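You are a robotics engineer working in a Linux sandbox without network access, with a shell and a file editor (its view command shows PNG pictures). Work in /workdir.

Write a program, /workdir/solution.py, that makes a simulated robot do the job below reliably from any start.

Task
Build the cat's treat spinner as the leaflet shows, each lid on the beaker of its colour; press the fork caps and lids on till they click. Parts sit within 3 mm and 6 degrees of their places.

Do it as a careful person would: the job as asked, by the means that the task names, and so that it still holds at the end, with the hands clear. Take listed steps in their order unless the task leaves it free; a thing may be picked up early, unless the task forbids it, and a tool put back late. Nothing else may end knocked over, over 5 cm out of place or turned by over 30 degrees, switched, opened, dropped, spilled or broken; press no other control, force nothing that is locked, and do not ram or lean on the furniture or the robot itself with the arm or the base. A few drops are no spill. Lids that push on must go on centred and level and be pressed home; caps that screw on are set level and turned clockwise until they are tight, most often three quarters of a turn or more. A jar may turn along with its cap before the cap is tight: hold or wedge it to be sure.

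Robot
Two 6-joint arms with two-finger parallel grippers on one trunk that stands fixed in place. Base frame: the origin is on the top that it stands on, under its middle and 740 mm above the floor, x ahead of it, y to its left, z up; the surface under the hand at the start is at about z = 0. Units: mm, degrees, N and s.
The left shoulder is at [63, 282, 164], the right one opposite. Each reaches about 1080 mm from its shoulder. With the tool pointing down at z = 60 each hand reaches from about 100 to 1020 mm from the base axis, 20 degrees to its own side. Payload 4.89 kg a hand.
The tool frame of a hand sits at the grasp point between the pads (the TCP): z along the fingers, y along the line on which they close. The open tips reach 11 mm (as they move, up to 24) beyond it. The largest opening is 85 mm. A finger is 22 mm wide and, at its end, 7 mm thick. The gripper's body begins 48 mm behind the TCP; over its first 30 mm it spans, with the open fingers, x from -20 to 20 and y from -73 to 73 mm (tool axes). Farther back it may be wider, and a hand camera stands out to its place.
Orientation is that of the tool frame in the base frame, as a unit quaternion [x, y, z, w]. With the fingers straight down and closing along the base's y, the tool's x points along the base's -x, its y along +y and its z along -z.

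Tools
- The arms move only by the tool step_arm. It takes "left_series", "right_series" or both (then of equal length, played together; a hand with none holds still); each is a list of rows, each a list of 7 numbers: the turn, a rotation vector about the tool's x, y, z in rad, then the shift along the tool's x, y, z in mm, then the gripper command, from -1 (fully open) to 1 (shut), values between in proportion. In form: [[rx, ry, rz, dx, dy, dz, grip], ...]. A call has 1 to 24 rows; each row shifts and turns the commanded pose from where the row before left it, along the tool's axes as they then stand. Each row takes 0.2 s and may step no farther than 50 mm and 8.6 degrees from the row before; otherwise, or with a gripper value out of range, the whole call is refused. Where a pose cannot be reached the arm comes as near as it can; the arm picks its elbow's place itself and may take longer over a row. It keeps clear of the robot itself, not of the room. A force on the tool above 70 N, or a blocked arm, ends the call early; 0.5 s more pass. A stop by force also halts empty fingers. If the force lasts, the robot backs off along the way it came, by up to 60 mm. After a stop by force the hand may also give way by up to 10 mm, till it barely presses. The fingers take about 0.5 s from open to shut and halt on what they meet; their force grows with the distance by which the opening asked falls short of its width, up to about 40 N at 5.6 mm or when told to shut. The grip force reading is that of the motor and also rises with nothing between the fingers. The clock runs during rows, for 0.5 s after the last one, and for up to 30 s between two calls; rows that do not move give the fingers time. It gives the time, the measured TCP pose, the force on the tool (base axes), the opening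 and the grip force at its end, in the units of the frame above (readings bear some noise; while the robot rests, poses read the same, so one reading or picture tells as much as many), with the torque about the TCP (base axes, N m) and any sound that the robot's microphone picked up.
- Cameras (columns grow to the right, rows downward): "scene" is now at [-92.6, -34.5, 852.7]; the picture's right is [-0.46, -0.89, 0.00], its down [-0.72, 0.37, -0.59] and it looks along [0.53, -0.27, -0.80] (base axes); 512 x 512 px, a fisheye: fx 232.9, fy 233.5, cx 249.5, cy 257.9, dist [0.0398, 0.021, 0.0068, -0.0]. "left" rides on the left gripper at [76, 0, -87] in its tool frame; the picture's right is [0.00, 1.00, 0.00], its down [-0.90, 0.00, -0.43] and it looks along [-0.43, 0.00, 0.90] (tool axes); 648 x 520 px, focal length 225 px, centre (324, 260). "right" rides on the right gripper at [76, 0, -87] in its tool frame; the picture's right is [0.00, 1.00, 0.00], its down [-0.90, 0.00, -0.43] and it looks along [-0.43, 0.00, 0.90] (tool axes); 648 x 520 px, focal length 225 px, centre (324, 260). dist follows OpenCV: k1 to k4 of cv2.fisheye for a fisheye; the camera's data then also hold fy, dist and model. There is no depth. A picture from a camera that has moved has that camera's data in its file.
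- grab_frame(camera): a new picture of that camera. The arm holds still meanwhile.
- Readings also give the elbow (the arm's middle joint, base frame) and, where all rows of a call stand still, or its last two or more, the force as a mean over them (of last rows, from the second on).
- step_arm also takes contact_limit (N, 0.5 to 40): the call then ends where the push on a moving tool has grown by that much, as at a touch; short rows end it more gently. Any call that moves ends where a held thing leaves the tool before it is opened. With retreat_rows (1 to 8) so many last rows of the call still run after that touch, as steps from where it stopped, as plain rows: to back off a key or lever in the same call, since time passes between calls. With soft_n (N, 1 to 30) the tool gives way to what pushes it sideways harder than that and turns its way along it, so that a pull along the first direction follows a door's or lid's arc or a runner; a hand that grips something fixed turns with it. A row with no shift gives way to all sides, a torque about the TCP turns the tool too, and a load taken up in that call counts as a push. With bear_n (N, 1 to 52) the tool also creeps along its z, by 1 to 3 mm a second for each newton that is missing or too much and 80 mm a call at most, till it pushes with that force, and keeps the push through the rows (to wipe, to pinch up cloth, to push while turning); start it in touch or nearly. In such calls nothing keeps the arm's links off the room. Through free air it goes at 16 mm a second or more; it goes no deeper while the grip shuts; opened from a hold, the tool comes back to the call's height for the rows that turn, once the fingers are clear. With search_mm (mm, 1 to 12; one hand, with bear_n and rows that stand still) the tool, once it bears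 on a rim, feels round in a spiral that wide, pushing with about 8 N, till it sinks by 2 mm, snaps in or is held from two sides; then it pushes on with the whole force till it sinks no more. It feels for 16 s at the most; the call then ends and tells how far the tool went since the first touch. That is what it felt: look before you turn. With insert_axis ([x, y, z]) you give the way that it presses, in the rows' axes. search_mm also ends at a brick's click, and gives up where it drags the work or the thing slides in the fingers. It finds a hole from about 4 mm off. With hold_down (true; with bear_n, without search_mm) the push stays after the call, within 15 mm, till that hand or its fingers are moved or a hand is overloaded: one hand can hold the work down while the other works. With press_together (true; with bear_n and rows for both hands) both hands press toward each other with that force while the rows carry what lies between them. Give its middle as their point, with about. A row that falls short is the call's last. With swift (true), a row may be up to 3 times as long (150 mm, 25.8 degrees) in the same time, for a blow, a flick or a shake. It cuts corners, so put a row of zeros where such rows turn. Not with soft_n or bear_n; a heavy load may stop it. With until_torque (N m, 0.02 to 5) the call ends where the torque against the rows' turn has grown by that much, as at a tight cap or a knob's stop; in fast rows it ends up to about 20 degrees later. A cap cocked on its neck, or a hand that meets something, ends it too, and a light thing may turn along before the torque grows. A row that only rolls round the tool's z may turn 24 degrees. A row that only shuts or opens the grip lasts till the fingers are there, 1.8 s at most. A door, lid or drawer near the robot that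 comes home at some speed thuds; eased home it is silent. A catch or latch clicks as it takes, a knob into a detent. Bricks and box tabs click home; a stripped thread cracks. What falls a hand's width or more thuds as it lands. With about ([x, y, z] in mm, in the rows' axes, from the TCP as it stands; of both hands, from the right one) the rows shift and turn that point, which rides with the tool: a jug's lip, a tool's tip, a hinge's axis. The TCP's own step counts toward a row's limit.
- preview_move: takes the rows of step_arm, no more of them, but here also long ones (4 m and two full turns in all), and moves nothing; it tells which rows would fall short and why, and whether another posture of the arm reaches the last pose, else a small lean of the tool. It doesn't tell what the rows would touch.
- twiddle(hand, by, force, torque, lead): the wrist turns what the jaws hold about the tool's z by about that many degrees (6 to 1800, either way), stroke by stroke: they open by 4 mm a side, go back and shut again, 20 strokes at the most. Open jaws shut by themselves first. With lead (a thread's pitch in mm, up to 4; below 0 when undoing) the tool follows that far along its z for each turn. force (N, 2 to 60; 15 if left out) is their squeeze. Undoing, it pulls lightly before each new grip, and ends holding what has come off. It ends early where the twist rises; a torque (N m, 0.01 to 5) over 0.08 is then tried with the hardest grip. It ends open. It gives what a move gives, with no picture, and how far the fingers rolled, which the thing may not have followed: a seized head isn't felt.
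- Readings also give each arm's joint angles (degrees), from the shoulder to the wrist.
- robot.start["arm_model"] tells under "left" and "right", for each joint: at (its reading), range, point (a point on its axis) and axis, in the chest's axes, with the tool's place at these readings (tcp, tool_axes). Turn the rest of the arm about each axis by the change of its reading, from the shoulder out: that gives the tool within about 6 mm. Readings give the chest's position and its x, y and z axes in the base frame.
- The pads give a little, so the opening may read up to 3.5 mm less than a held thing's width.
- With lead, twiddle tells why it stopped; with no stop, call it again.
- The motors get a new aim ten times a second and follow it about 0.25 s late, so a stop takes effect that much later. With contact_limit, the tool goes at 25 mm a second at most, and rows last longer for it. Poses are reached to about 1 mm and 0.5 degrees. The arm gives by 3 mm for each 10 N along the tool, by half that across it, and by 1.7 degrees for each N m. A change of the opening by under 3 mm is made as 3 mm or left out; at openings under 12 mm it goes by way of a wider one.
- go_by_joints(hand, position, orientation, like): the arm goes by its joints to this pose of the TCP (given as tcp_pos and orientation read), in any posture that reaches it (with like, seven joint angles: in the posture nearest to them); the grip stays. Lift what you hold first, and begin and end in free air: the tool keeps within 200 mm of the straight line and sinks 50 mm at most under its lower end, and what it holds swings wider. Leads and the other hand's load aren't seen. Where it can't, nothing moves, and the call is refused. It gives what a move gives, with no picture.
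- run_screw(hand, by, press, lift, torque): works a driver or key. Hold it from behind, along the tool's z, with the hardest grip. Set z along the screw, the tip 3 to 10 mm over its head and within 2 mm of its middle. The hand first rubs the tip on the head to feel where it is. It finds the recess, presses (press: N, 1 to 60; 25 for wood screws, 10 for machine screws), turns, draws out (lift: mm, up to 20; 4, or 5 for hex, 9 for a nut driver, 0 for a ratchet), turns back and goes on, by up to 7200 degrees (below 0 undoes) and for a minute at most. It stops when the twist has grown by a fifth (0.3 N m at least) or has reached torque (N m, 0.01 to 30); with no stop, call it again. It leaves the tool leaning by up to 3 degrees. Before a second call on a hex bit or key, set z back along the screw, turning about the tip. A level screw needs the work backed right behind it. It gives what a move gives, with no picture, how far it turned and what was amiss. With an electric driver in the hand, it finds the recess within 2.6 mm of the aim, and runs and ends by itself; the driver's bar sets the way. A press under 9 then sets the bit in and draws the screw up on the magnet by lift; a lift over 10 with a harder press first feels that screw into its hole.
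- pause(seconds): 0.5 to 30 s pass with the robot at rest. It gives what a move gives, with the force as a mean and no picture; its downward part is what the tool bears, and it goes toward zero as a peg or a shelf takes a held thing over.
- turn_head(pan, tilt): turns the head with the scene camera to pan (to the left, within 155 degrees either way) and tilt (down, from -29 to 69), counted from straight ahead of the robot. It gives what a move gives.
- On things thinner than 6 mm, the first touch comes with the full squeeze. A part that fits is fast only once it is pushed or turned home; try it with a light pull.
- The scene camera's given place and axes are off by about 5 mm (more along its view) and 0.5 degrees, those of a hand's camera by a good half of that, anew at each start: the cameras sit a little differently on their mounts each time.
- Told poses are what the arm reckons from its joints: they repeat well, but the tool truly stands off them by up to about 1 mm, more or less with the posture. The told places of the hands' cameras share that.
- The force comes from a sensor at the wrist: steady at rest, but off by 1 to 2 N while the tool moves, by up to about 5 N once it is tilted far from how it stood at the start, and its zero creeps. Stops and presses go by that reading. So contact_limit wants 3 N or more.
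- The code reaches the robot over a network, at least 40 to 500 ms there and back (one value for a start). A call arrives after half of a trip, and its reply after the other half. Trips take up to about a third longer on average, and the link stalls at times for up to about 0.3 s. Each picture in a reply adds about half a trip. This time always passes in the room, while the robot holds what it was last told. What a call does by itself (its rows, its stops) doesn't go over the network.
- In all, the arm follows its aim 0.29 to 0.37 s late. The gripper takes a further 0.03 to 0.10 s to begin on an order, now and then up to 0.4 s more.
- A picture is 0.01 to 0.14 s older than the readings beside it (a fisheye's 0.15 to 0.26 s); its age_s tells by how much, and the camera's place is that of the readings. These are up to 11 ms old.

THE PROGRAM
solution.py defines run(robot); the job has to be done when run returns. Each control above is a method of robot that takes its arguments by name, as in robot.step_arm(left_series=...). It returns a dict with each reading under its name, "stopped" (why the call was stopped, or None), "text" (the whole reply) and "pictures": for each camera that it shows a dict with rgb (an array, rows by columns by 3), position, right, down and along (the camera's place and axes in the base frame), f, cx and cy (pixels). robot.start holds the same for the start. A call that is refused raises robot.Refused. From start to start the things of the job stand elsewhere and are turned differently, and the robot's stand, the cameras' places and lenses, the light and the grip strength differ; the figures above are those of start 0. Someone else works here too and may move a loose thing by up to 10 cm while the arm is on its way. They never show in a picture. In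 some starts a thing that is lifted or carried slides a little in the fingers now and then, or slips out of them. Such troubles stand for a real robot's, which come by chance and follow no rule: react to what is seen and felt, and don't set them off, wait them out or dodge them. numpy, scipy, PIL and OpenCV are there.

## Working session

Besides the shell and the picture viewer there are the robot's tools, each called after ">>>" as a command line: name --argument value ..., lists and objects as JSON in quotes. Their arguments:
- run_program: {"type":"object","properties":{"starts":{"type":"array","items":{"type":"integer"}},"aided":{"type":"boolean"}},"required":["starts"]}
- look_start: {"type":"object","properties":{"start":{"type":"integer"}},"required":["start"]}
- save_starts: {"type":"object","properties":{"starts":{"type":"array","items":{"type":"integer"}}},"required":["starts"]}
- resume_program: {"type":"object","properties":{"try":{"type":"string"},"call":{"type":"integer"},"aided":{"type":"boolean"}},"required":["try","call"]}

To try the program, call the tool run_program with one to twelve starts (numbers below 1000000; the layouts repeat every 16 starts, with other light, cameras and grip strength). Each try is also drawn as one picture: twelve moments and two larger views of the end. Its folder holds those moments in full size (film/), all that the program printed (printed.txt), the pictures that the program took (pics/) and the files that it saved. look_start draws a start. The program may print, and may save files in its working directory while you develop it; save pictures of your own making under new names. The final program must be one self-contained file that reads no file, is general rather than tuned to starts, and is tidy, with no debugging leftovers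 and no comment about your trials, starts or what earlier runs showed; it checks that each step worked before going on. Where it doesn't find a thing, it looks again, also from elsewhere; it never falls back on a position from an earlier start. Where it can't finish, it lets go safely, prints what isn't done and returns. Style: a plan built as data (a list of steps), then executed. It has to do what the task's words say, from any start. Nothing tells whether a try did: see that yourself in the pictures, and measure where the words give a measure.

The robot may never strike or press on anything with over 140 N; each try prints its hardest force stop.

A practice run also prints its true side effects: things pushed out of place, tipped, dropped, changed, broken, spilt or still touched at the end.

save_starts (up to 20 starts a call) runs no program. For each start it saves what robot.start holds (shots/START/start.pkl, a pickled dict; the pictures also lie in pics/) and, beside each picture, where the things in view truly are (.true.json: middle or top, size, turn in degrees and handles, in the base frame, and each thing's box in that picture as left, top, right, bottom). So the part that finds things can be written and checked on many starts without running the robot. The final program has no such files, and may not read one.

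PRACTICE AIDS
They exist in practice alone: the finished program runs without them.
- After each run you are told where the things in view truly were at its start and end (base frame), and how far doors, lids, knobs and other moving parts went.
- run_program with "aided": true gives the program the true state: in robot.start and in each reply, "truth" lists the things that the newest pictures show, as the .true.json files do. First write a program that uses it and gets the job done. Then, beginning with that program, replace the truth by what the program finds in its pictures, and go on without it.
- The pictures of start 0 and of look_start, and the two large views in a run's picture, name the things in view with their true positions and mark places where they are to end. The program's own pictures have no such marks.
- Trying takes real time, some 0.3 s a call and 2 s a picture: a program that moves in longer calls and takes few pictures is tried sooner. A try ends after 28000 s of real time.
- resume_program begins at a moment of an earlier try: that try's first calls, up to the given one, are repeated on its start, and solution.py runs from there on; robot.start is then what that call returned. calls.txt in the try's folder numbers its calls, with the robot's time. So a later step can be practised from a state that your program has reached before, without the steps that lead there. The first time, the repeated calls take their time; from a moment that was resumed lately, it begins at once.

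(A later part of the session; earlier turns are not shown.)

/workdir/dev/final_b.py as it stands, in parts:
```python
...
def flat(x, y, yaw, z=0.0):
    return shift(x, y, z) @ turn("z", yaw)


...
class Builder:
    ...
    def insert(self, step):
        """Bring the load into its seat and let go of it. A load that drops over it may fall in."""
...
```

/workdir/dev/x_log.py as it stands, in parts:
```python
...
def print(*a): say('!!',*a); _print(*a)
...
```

>>> run_program --starts '[199,200,201,202,203,204,205,206]'

```text
start 199: the program ran to its end; ended at 628 s after 416 calls; force stops 0; side effects: none; picture: runs/045_start199/film.png
truly, at the start (base frame, mm): spinner base middle [230.0, -121.0, 14.0], turned 84.0 degrees; treat trough middle [404.0, 191.0, 11.0], turned -97.0 degrees; upright middle [289.0, 139.0, 57.0], turned -10.0 degrees; upright middle [270.0, 339.0, 57.0], turned 170.0 degrees; upright middle [255.0, 287.0, 57.0], turned -83.0 degrees; upright middle [314.0, 410.0, 57.0], turned -36.0 degrees; red beaker middle [396.0, -231.0, 40.0], turned -56.0 degrees; yellow beaker middle [389.0, -368.0, 40.0], turned 82.0 degrees; blue beaker middle [429.0, -491.0, 40.0], turned -105.0 degrees; fork cap middle [202.0, 142.0, 9.0], turned -68.0 degrees; fork cap middle [518.0, 270.0, 9.0], turned 142.0 degrees; fork cap middle [405.0, 41.0, 9.0], turned -48.0 degrees; fork cap middle [48.0, 238.0, 9.0], turned 8.0 degrees; red lid middle [428.0, -121.0, 8.0], turned -23.0 degrees; yellow lid middle [340.0, -512.0, 8.0], turned 5.0 degrees; leaflet middle [627.0, -123.0, 133.0], turned -92.0 degrees
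truly, at the end (base frame, mm): spinner base middle [230.0, -121.0, 14.0], turned 84.0 degrees; treat trough middle [275.0, -126.0, 31.0], turned -96.0 degrees; upright middle [205.0, -75.0, 66.0], turned 84.0 degrees; upright middle [186.0, -246.0, 66.0], turned -96.0 degrees; upright middle [196.0, -161.0, 66.0], turned -96.0 degrees; upright middle [214.0, 10.0, 66.0], turned -96.0 degrees; red beaker middle [192.0, -203.0, 91.0], turned 84.0 degrees; yellow beaker middle [200.0, -119.0, 91.0], turned 85.0 degrees; blue beaker middle [210.0, -33.0, 91.0], turned -96.0 degrees; fork cap middle [205.0, -75.0, 125.0], turned -96.0 degrees; fork cap middle [196.0, -161.0, 125.0], turned 84.0 degrees; fork cap middle [214.0, 10.0, 125.0], turned 84.0 degrees; fork cap middle [186.0, -246.0, 125.0], turned -96.0 degrees; red lid middle [192.0, -203.0, 131.0], turned 47.0 degrees; yellow lid middle [200.0, -119.0, 131.0], turned 26.0 degrees; blue lid middle [210.0, -33.0, 131.0], turned -86.0 degrees
cap: the right arm has no way to [ 12. 233. 154.]
red lid: things are not as they were round the red lid

start 200: the program ran to its end; ended at 583 s after 410 calls; force stops 0; side effects: none; picture: runs/045_start200/film.png
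truly, at the start (base frame, mm): spinner base middle [298.0, -182.0, 14.0], turned -27.0 degrees; treat trough middle [416.0, 170.0, 11.0], turned -74.0 degrees; upright middle [278.0, 202.0, 57.0], turned -87.0 degrees; upright middle [541.0, 17.0, 57.0], turned -8.0 degrees; upright middle [316.0, 263.0, 57.0], turned 172.0 degrees; upright middle [450.0, 347.0, 57.0], turned 89.0 degrees; red beaker middle [446.0, -407.0, 40.0], turned -56.0 degrees; yellow beaker middle [348.0, -393.0, 40.0], turned 106.0 degrees; blue beaker middle [495.0, -556.0, 40.0], turned -124.0 degrees; fork cap middle [270.0, 9.0, 9.0], turned -50.0 degrees; fork cap middle [523.0, 214.0, 9.0], turned 156.0 degrees; fork cap middle [272.0, 97.0, 9.0], turned 75.0 degrees; fork cap middle [387.0, 354.0, 9.0], turned -76.0 degrees; yellow lid middle [172.0, -504.0, 8.0], turned -113.0 degrees; blue lid middle [336.0, -563.0, 8.0], turned 42.0 degrees; leaflet middle [647.0, -235.0, 133.0], turned -94.0 degrees
truly, at the end (base frame, mm): spinner base middle [298.0, -182.0, 14.0], turned -27.0 degrees; treat trough middle [277.0, -223.0, 31.0], turned -27.0 degrees; upright middle [350.0, -175.0, 66.0], turned -27.0 degrees; upright middle [273.0, -135.0, 66.0], turned -27.0 degrees; upright middle [197.0, -96.0, 66.0], turned 153.0 degrees; upright middle [427.0, -214.0, 66.0], turned -27.0 degrees; red beaker middle [235.0, -117.0, 91.0], turned -27.0 degrees; yellow beaker middle [313.0, -155.0, 91.0], turned 153.0 degrees; blue beaker middle [389.0, -195.0, 91.0], turned -27.0 degrees; fork cap middle [273.0, -135.0, 125.0], turned 153.0 degrees; fork cap middle [350.0, -175.0, 125.0], turned 153.0 degrees; fork cap middle [197.0, -96.0, 125.0], turned -27.0 degrees; fork cap middle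 [427.0, -214.0, 125.0], turned -27.0 degrees; red lid middle [235.0, -117.0, 131.0], turned -46.0 degrees; yellow lid middle [313.0, -155.0, 131.0], turned -132.0 degrees; blue lid middle [389.0, -195.0, 131.0], turned 67.0 degrees
cap: the cap stopped +6 mm from the height of its seat

start 201: the program ran to its end; ended at 634 s after 415 calls; force stops 0; side effects: none; picture: runs/045_start201/film.png
truly, at the start (base frame, mm): spinner base middle [275.0, -136.0, 14.0], turned 170.0 degrees; treat trough middle [289.0, 303.0, 11.0], turned -63.0 degrees; upright middle [438.0, 65.0, 57.0], turned 113.0 degrees; upright middle [495.0, -150.0, 57.0], turned -125.0 degrees; upright middle [139.0, 15.0, 57.0], turned 11.0 degrees; upright middle [449.0, 227.0, 57.0], turned -86.0 degrees; red beaker middle [535.0, -328.0, 40.0], turned -143.0 degrees; yellow beaker middle [414.0, -352.0, 40.0], turned -83.0 degrees; blue beaker middle [513.0, -450.0, 40.0], turned 92.0 degrees; fork cap middle [414.0, 161.0, 9.0], turned -100.0 degrees; fork cap middle [518.0, 422.0, 9.0], turned -103.0 degrees; fork cap middle [256.0, 60.0, 9.0], turned 61.0 degrees; fork cap middle [473.0, 145.0, 9.0], turned -148.0 degrees; red lid middle [193.0, -522.0, 8.0], turned 51.0 degrees; blue lid middle [364.0, -535.0, 8.0], turned -15.0 degrees; leaflet middle [636.0, -29.0, 133.0], turned -88.0 degrees
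truly, at the end (base frame, mm): spinner base middle [275.0, -137.0, 14.0], turned 170.0 degrees; treat trough middle [282.0, -92.0, 31.0], turned 170.0 degrees; upright middle [143.0, -145.0, 66.0], turned -9.0 degrees; upright middle [398.0, -188.0, 66.0], turned 171.0 degrees; upright middle [228.0, -160.0, 66.0], turned -10.0 degrees; upright middle [313.0, -174.0, 66.0], turned 171.0 degrees; red beaker middle [356.0, -181.0, 91.0], turned 171.0 degrees; yellow beaker middle [271.0, -167.0, 91.0], turned -10.0 degrees; blue beaker middle [186.0, -153.0, 91.0], turned 170.0 degrees; fork cap middle [228.0, -160.0, 125.0], turned 170.0 degrees; fork cap middle [143.0, -145.0, 125.0], turned 170.0 degrees; fork cap middle [397.0, -188.0, 125.0], turned -9.0 degrees; fork cap middle [313.0, -174.0, 125.0], turned 171.0 degrees; red lid middle [356.0, -181.0, 131.0], turned 92.0 degrees; yellow lid middle [271.0, -167.0, 131.0], turned 84.0 degrees; blue lid middle [186.0, -153.0, 131.0], turned 25.0 degrees
cap: things are not as they were round the cap

start 202: the program ran to its end; ended at 485 s after 388 calls; force stops 0; side effects: none; picture: runs/045_start202/film.png
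truly, at the start (base frame, mm): spinner base middle [285.0, -114.0, 14.0], turned -2.0 degrees; treat trough middle [497.0, 357.0, 11.0], turned -4.0 degrees; upright middle [476.0, 136.0, 57.0], turned 78.0 degrees; upright middle [172.0, 54.0, 57.0], turned -89.0 degrees; upright middle [275.0, 300.0, 57.0], turned -174.0 degrees; upright middle [194.0, 199.0, 57.0], turned -70.0 degrees; red beaker middle [466.0, -362.0, 40.0], turned -126.0 degrees; yellow beaker middle [258.0, -312.0, 40.0], turned -59.0 degrees; blue beaker middle [468.0, -528.0, 40.0], turned -128.0 degrees; fork cap middle [309.0, 201.0, 9.0], turned -113.0 degrees; fork cap middle [244.0, 46.0, 9.0], turned 178.0 degrees; fork cap middle [500.0, 206.0, 9.0], turned -29.0 degrees; fork cap middle [350.0, 136.0, 9.0], turned 2.0 degrees; red lid middle [309.0, -447.0, 8.0], turned 79.0 degrees; yellow lid middle [369.0, -360.0, 8.0], turned 80.0 degrees; leaflet middle [661.0, -37.0, 133.0], turned -91.0 degrees
truly, at the end (base frame, mm): spinner base middle [285.0, -114.0, 14.0], turned -2.0 degrees; treat trough middle [284.0, -160.0, 31.0], turned -2.0 degrees; upright middle [415.0, -89.0, 66.0], turned 178.0 degrees; upright middle [243.0, -82.0, 66.0], turned -2.0 degrees; upright middle [157.0, -79.0, 66.0], turned 178.0 degrees; upright middle [329.0, -86.0, 66.0], turned -2.0 degrees; red beaker middle [201.0, -80.0, 91.0], turned 178.0 degrees; yellow beaker middle [287.0, -84.0, 91.0], turned -3.0 degrees; blue beaker middle [373.0, -87.0, 91.0], turned 177.0 degrees; fork cap middle [243.0, -82.0, 125.0], turned 178.0 degrees; fork cap middle [157.0, -79.0, 125.0], turned 178.0 degrees; fork cap middle [415.0, -89.0, 125.0], turned -2.0 degrees; fork cap middle [329.0, -86.0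, 125.0], turned -2.0 degrees; red lid middle [201.0, -80.0, 131.0], turned 122.0 degrees; yellow lid middle [287.0, -84.0, 131.0], turned 93.0 degrees; blue lid middle [373.0, -87.0, 131.0], turned -4.0 degrees

start 203: the program ran to its end; ended at 617 s after 414 calls; force stops 0; side effects: none; picture: runs/045_start203/film.png
truly, at the start (base frame, mm): spinner base middle [299.0, 64.0, 14.0], turned -90.0 degrees; treat trough middle [305.0, 399.0, 11.0], turned -91.0 degrees; upright middle [439.0, 369.0, 57.0], turned 71.0 degrees; upright middle [512.0, 582.0, 57.0], turned 2.0 degrees; upright middle [111.0, 131.0, 57.0], turned 139.0 degrees; upright middle [221.0, 440.0, 57.0], turned 97.0 degrees; red beaker middle [540.0, -209.0, 40.0], turned -28.0 degrees; yellow beaker middle [462.0, 45.0, 40.0], turned -61.0 degrees; blue beaker middle [489.0, -322.0, 40.0], turned -177.0 degrees; fork cap middle [462.0, 305.0, 9.0], turned -126.0 degrees; fork cap middle [495.0, 171.0, 9.0], turned -6.0 degrees; fork cap middle [91.0, 198.0, 9.0], turned 3.0 degrees; fork cap middle [229.0, 363.0, 9.0], turned 30.0 degrees; red lid middle [135.0, -172.0, 8.0], turned 37.0 degrees; yellow lid middle [326.0, -269.0, 8.0], turned 16.0 degrees; blue lid middle [414.0, -424.0, 8.0], turned 123.0 degrees
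truly, at the end (base frame, mm): spinner base middle [299.0, 65.0, 14.0], turned -90.0 degrees; treat trough middle [253.0, 65.0, 31.0], turned -90.0 degrees; upright middle [329.0, 22.0, 66.0], turned -90.0 degrees; upright middle [329.0, 108.0, 66.0], turned -90.0 degrees; upright middle [329.0, 193.0, 66.0], turned 90.0 degrees; upright middle [329.0, -64.0, 66.0], turned 90.0 degrees; red beaker middle [330.0, 150.0, 91.0], turned 90.0 degrees; yellow beaker middle [329.0, 64.0, 91.0], turned -90.0 degrees; blue beaker middle [330.0, -22.0, 91.0], turned -90.0 degrees; fork cap middle [330.0, 194.0, 126.0], turned -90.0 degrees; fork cap middle [329.0, 108.0, 125.0], turned 90.0 degrees; fork cap middle [329.0, -64.0, 125.0], turned 89.0 degrees; fork cap middle [329.0, 22.0, 125.0], turned 90.0 degrees; red lid middle [330.0, 150.0, 131.0], turned 13.0 degrees; yellow lid middle [329.0, 64.0, 131.0], turned -13.0 degrees; blue lid middle [330.0, -22.0, 131.0], turned -123.0 degrees

start 204: the program ran to its end; ended at 576 s after 398 calls; force stops 0; side effects: none; picture: runs/045_start204/film.png
truly, at the start (base frame, mm): spinner base middle [311.0, -27.0, 14.0], turned -89.0 degrees; treat trough middle [539.0, 247.0, 11.0], turned 0.0 degrees; upright middle [189.0, 318.0, 57.0], turned -171.0 degrees; upright middle [384.0, 210.0, 57.0], turned 26.0 degrees; upright middle [344.0, 450.0, 57.0], turned 171.0 degrees; upright middle [102.0, 172.0, 57.0], turned -114.0 degrees; red beaker middle [464.0, -17.0, 40.0], turned -32.0 degrees; yellow beaker middle [564.0, -362.0, 40.0], turned 66.0 degrees; blue beaker middle [452.0, -433.0, 40.0], turned -160.0 degrees; fork cap middle [111.0, 18.0, 9.0], turned -165.0 degrees; fork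 cap middle [320.0, 216.0, 9.0], turned -65.0 degrees; fork cap middle [459.0, 325.0, 9.0], turned -82.0 degrees; fork cap middle [105.0, 111.0, 9.0], turned -82.0 degrees; red lid middle [316.0, -355.0, 8.0], turned 106.0 degrees; yellow lid middle [205.0, -364.0, 8.0], turned -105.0 degrees; blue lid middle [468.0, -290.0, 8.0], turned -93.0 degrees
truly, at the end (base frame, mm): spinner base middle [311.0, -27.0, 14.0], turned -89.0 degrees; treat trough middle [265.0, -28.0, 31.0], turned -89.0 degrees; upright middle [343.0, -155.0, 66.0], turned -89.0 degrees; upright middle [338.0, 103.0, 66.0], turned -89.0 degrees; upright middle [341.0, -69.0, 66.0], turned 91.0 degrees; upright middle [340.0, 17.0, 66.0], turned -89.0 degrees; red beaker middle [339.0, 60.0, 91.0], turned 91.0 degrees; yellow beaker middle [341.0, -26.0, 91.0], turned 91.0 degrees; blue beaker middle [343.0, -113.0, 91.0], turned -89.0 degrees; fork cap middle [343.0, -155.0, 125.0], turned 91.0 degrees; fork cap middle [341.0, -69.0, 125.0], turned 91.0 degrees; fork cap middle [340.0, 17.0, 125.0], turned -88.0 degrees; fork cap middle [338.0, 103.0, 125.0], turned -89.0 degrees; red lid middle [339.0, 60.0, 131.0], turned -140.0 degrees; yellow lid middle [341.0, -26.0, 131.0], turned -63.0 degrees; blue lid middle [343.0, -113.0, 131.0], turned -133.0 degrees

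start 205: the program ran to its end; ended at 734 s after 456 calls; force stops 0; side effects: none; picture: runs/045_start205/film.png
truly, at the start (base frame, mm): spinner base middle [240.0, 32.0, 14.0], turned 146.0 degrees; treat trough middle [284.0, 556.0, 11.0], turned 154.0 degrees; upright middle [508.0, 467.0, 57.0], turned -145.0 degrees; upright middle [212.0, 244.0, 57.0], turned 39.0 degrees; upright middle [543.0, 413.0, 57.0], turned -55.0 degrees; upright middle [151.0, 264.0, 57.0], turned 21.0 degrees; red beaker middle [203.0, -309.0, 40.0], turned 123.0 degrees; yellow beaker middle [572.0, -154.0, 40.0], turned -91.0 degrees; blue beaker middle [584.0, -269.0, 40.0], turned 156.0 degrees; fork cap middle [450.0, 287.0, 9.0], turned 151.0 degrees; fork cap middle [292.0, 425.0, 9.0], turned -121.0 degrees; fork cap middle [267.0, 343.0, 9.0], turned 2.0 degrees; fork cap middle [185.0, 352.0, 9.0], turned -124.0 degrees; red lid middle [256.0, -190.0, 8.0], turned 77.0 degrees; yellow lid middle [368.0, -188.0, 8.0], turned 99.0 degrees; blue lid middle [415.0, -352.0, 8.0], turned -82.0 degrees
truly, at the end (base frame, mm): spinner base middle [240.0, 32.0, 14.0], turned 146.0 degrees; treat trough middle [266.0, 70.0, 31.0], turned 146.0 degrees; upright middle [330.0, -65.0, 66.0], turned 146.0 degrees; upright middle [259.0, -17.0, 66.0], turned -34.0 degrees; upright middle [188.0, 31.0, 66.0], turned -34.0 degrees; upright middle [117.0, 80.0, 66.0], turned 146.0 degrees; red beaker middle [295.0, -41.0, 91.0], turned 146.0 degrees; yellow beaker middle [224.0, 6.0, 91.0], turned -34.0 degrees; blue beaker middle [152.0, 54.0, 91.0], turned 146.0 degrees; fork cap middle [330.0, -65.0, 125.0], turned 146.0 degrees; fork cap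 middle [188.0, 31.0, 125.0], turned 146.0 degrees; fork cap middle [259.0, -17.0, 125.0], turned -34.0 degrees; fork cap middle [117.0, 80.0, 125.0], turned 146.0 degrees; red lid middle [295.0, -41.0, 131.0], turned 99.0 degrees; yellow lid middle [224.0, 6.0, 131.0], turned 120.0 degrees; blue lid middle [152.0, 54.0, 131.0], turned -56.0 degrees

start 206: the program ran to its end; ended at 573 s after 414 calls; force stops 0; side effects: none; picture: runs/045_start206/film.png
truly, at the start (base frame, mm): spinner base middle [262.0, 71.0, 14.0], turned -89.0 degrees; treat trough middle [340.0, 542.0, 11.0], turned 176.0 degrees; upright middle [582.0, 412.0, 57.0], turned 37.0 degrees; upright middle [392.0, 200.0, 57.0], turned 140.0 degrees; upright middle [469.0, 54.0, 57.0], turned -129.0 degrees; upright middle [200.0, 306.0, 57.0], turned -171.0 degrees; red beaker middle [260.0, -455.0, 40.0], turned -39.0 degrees; yellow beaker middle [183.0, -191.0, 40.0], turned 176.0 degrees; blue beaker middle [445.0, -305.0, 40.0], turned -48.0 degrees; fork cap middle [369.0, 290.0, 9.0], turned 54.0 degrees; fork cap middle [372.0, 384.0, 9.0], turned 1.0 degrees; fork cap middle [229.0, 409.0, 9.0], turned 45.0 degrees; fork cap middle [460.0, 424.0, 9.0], turned 125.0 degrees; red lid middle [425.0, -158.0, 8.0], turned -117.0 degrees; yellow lid middle [151.0, -313.0, 8.0], turned -128.0 degrees; blue lid middle [246.0, -313.0, 8.0], turned -23.0 degrees
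truly, at the end (base frame, mm): spinner base middle [262.0, 71.0, 14.0], turned -89.0 degrees; treat trough middle [216.0, 69.0, 31.0], turned 91.0 degrees; upright middle [290.0, 200.0, 66.0], turned -89.0 degrees; upright middle [292.0, 114.0, 66.0], turned 91.0 degrees; upright middle [293.0, 28.0, 66.0], turned 91.0 degrees; upright middle [295.0, -58.0, 66.0], turned -89.0 degrees; red beaker middle [290.0, 158.0, 91.0], turned -89.0 degrees; yellow beaker middle [292.0, 70.0, 91.0], turned -89.0 degrees; blue beaker middle [293.0, -15.0, 91.0], turned 91.0 degrees; fork cap middle [293.0, 28.0, 125.0], turned 91.0 degrees; fork cap middle [290.0, 200.0, 125.0], turned -89.0 degrees; fork cap middle [295.0, -58.0, 125.0], turned 91.0 degrees; fork cap middle [292.0, 114.0, 125.0], turned 91.0 degrees; red lid middle [290.0, 158.0, 131.0], turned -37.0 degrees; yellow lid middle [292.0, 70.0, 131.0], turned -86.0 degrees; blue lid middle [293.0, -15.0, 131.0], turned -51.0 degrees
```

```bash
cd /workdir
cat > /tmp/meas.py <<'EOF'
import sys; sys.path.insert(0,'/workdir')
import numpy as np, solution as S
# start: base x y yaw | trough | 4 uprights | 3 beakers r,y,b | 4 caps | 3 lids r,y,b   (x y yaw each; lids x y)
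D={
178:"334 -48 -94|288 -44 -94|356 -178 86,362 -93 -94,373 79 86,367 -7 -94|371 36 -94,364 -51 -94,359 -136 -94|362 -93 -94,373 79 -94,367 -7 86,356 -178 -94|371 36,364 -51,359 -135",
183:"230 -121 84|276 -126 -96|205 -75 84,187 -246 -96,196 -161 -96,214 10 -96|192 -203 84,201 -118 84,210 -33 -96|205 -75 -96,196 -161 84,214 10 84,187 -246 -97|192 -203,201 -118,210 -33",
192:"291 -66 -89|246 -68 -89|320 -23 91,324 -195 -89,318 64 91,322 -109 -89|319 20 -89,322 -66 92,324 -152 -89|318 64 -89,320 -23 -88,324 -195 -89,322 -109 91|319 20,322 -66,324 -152",
193:"302 -45 -92|256 -43 -92|334 -2 -92,329 -174 -92,331 -89 88,336 84 88|335 41 89,333 -47 88,331 -132 -92|334 -2 -92,329 -174 -92,336 84 -92,331 -89 89|335 41,333 -47,331 -132",
194:"334 -48 -94|288 -45 -94|356 -178 86,362 -92 -94,373 79 86,367 -7 -94|370 35 -93,365 -49 -95,359 -134 -94|362 -92 86,373 79 -93,367 -7 86,356 -178 -94|370 35,365 -49,359 -134",
195:"310 -45 -178|309 0 -178|440 -72 1,354 -74 2,268 -76 -178,181 -79 -178|397 -73 1,311 -75 2,226 -78 2|440 -72 -179,354 -74 1,268 -76 -179,181 -79 1|397 -73,311 -75,226 -78",
196:"332 33 91|379 34 -89|302 75 91,304 -97 -89,301 161 91,303 -11 -88|304 -54 -89,302 32 -90,302 118 -89|302 75 91,301 161 91,304 -97 91,303 -11 -89|304 -54,302 32,302 118",
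197:"301 41 -89|255 40 -89|330 85 -89,329 171 -89,332 -1 -89,333 -87 -89|330 128 -89,332 41 -89,333 -43 -90|329 171 -89,333 -87 -89,330 85 90,332 -1 -89|330 128,332 41,333 -43",
198:"255 -46 -91|208 -45 -91|284 -90 -91,286 83 89,285 -4 89,284 -175 89|286 38 89,285 -48 90,285 -132 89|286 83 -91,285 -4 90,284 -175 -91,284 -90 -90|286 38,285 -48,285 -132",
207:"65 -155 178|66 -110 178|-66 -180 177,192 -190 178,21 -183 177,107 -187 178|149 -188 -2,63 -185 -2,-23 -181 177|107 -187 -2,-66 -180 177,21 -183 176,192 -190 -2|149 -188,63 -185,-23 -181",
199:"230 -121 84|275 -126 -96|205 -75 84,186 -246 -96,196 -161 -96,214 10 -96|192 -203 84,200 -119 85,210 -33 -96|205 -75 -96,196 -161 84,214 10 84,186 -246 -96|192 -203,200 -119,210 -33",
200:"298 -182 -27|277 -223 -27|350 -175 -27,273 -135 -27,197 -96 153,427 -214 -27|235 -117 -27,313 -155 153,389 -195 -27|273 -135 153,350 -175 153,197 -96 -27,427 -214 -27|235 -117,313 -155,389 -195",
201:"275 -137 170|282 -92 170|143 -145 -9,398 -188 171,228 -160 -10,313 -174 171|356 -181 171,271 -167 -10,186 -153 170|228 -160 170,143 -145 170,397 -188 -9,313 -174 171|356 -181,271 -167,186 -153",
202:"285 -114 -2|284 -160 -2|415 -89 178,243 -82 -2,157 -79 178,329 -86 -2|201 -80 178,287 -84 -3,373 -87 177|243 -82 178,157 -79 178,415 -89 -2,329 -86 -2|201 -80,287 -84,373 -87",
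203:"299 65 -90|253 65 -90|329 22 -90,329 108 -90,329 193 90,329 -64 90|330 150 90,329 64 -90,330 -22 -90|330 194 -90,329 108 90,329 -64 89,329 22 90|330 150,329 64,330 -22",
204:"311 -27 -89|265 -28 -89|343 -155 -89,338 103 -89,341 -69 91,340 17 -89|339 60 91,341 -26 91,343 -113 -89|343 -155 91,341 -69 91,340 17 -88,338 103 -89|339 60,341 -26,343 -113",
205:"240 32 146|266 70 146|330 -65 146,259 -17 -34,188 31 -34,117 80 146|295 -41 146,224 6 -34,152 54 146|330 -65 146,188 31 146,259 -17 -34,117 80 146|295 -41,224 6,152 54",
206:"262 71 -89|216 69 91|290 200 -89,292 114 91,293 28 91,295 -58 -89|290 158 -89,292 70 -89,293 -15 91|293 28 91,290 200 -89,295 -58 91,292 114 91|290 158,292 70,293 -15"}
names=['trough']+['upright']*4+[c+' beaker' for c in S.COLOURS]+['cap']*4+[c+' lid' for c in S.COLOURS]
for s,t in D.items():
    b,*P=[list(map(float,p.split())) for p in t.replace('|',',').split(',')]; B=S.flat(*b)
    d=[min(np.linalg.norm((B@st.seat)[:2,3]-p[:2]) for st in S.PLAN if st.part==n) for n,p in zip(names,P)]
    print(s,'max off %.1f mm'%max(d),'max turn %d'%max(abs((p[2]-b[2]+90)%180-90) for p in P if len(p)>2),end=' | ')
EOF
python3 /tmp/meas.py; echo; rm -rf __pycache__; md5sum solution.py dev/final_b.py runs/045_start206/solution.py; wc -l solution.py; sed -n 1,30p solution.py; grep -n -i -E 'open\(|pickle|truth|environ|imwrite|debug|trial|start [0-9]|TODO|sleep' solution.py; grep -n 'print(' solution.py
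```

```text
178 max off 1.5 mm max turn 0 | 183 max off 1.1 mm max turn 1 | 192 max off 1.6 mm max turn 1 | 193 max off 2.0 mm max turn 1 | 194 max off 2.3 mm max turn 1 | 195 max off 1.5 mm max turn 1 | 196 max off 1.6 mm max turn 1 | 197 max off 1.6 mm max turn 1 | 198 max off 1.6 mm max turn 1 | 207 max off 1.3 mm max turn 2 | 199 max off 1.1 mm max turn 1 | 200 max off 1.4 mm max turn 0 | 201 max off 1.7 mm max turn 1 | 202 max off 1.4 mm max turn 1 | 203 max off 1.5 mm max turn 1 | 204 max off 0.9 mm max turn 1 | 205 max off 1.4 mm max turn 0 | 206 max off 1.5 mm max turn 0 | 
2fa043bdad3e317f8f434339d6a3208c  solution.py
2fa043bdad3e317f8f434339d6a3208c  dev/final_b.py
2fa043bdad3e317f8f434339d6a3208c  runs/045_start206/solution.py
2054 solution.py
"""Build the cat's treat spinner: trough, uprights, beakers, fork caps and lids go onto its base.

Lengths are in mm, angles in degrees, and poses are 4 x 4 matrices in the robot's base frame.
"""
import contextlib
import functools
import itertools
from collections import namedtuple

import cv2
import numpy as np
from scipy.spatial.transform import Rotation

HANDS = ("left", "right")
OTHER = {"left": "right", "right": "left"}


class Trouble(Exception):
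    """A step did not go as planned, but may be tried again."""


class NoWay(Trouble):
    """An arm finds no clear way to a pose."""


class Dropped(Trouble):
    """The load has left the fingers."""


class Misfit(Trouble):
1358:        return (list(itertools.compress(PARKS, free & self._stay_open(hand, poses)))
1367:    def _stay_open(self, hand, tools):
1380:                and not any((fitting[hand] & self._stay_open(hand, tools)).any() for hand in HANDS))
1485:        free &= np.any([self._stay_open(hand, tools) for hand in HANDS], axis=0)
1927:            print(f"{step.part}: {trouble}")
1993:                print(f"{step.part}: {trouble}")
2014:                print(f"While drawing back: {trouble}")
2053:        print(f"Stopped: {trouble}. Not built in: {', '.join(step.part for step in steps)}.")
```

View /workdir/runs/045_start203/film.png

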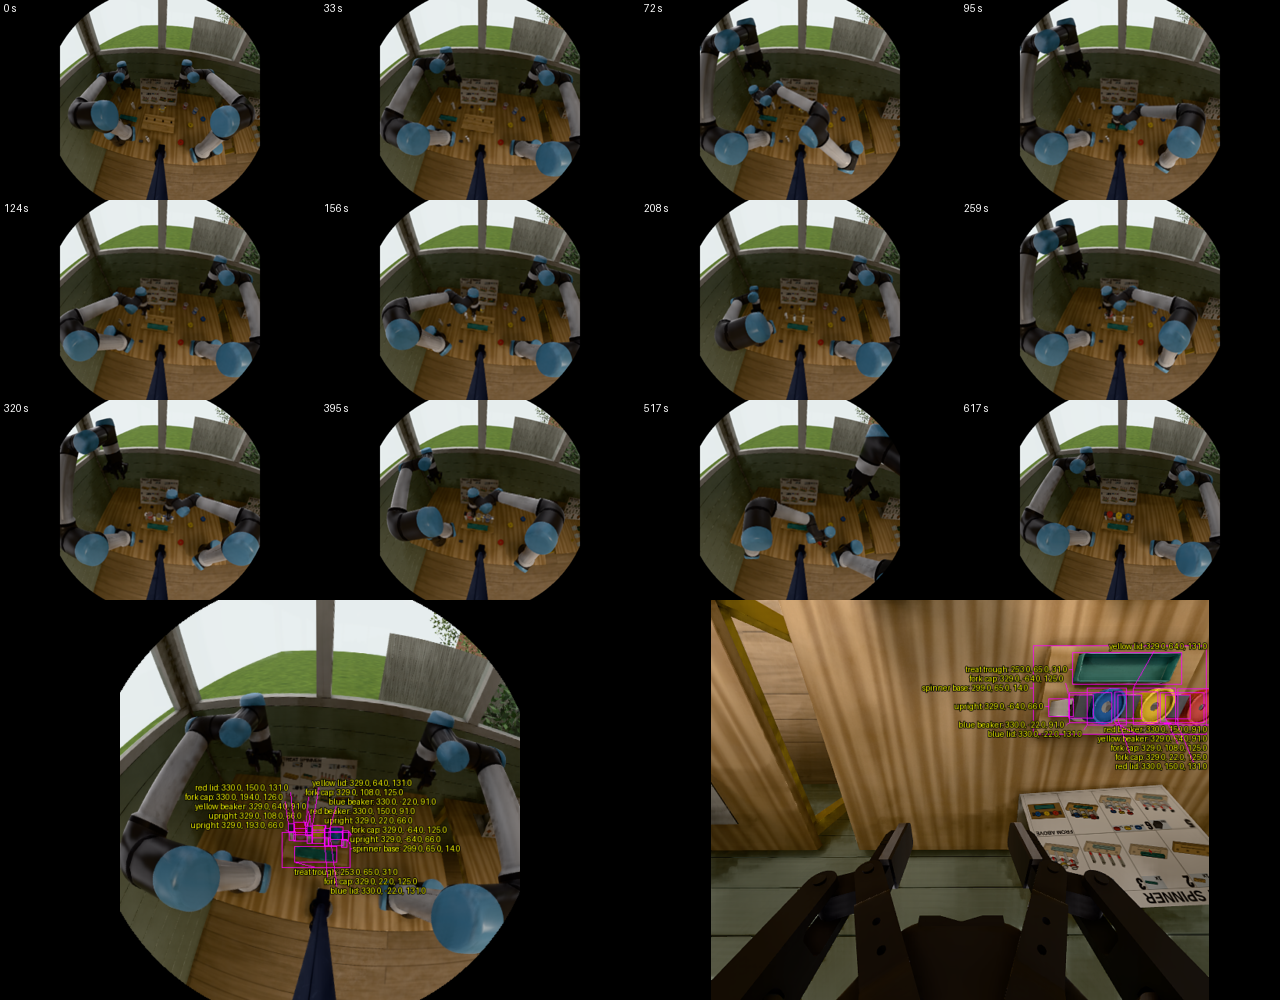

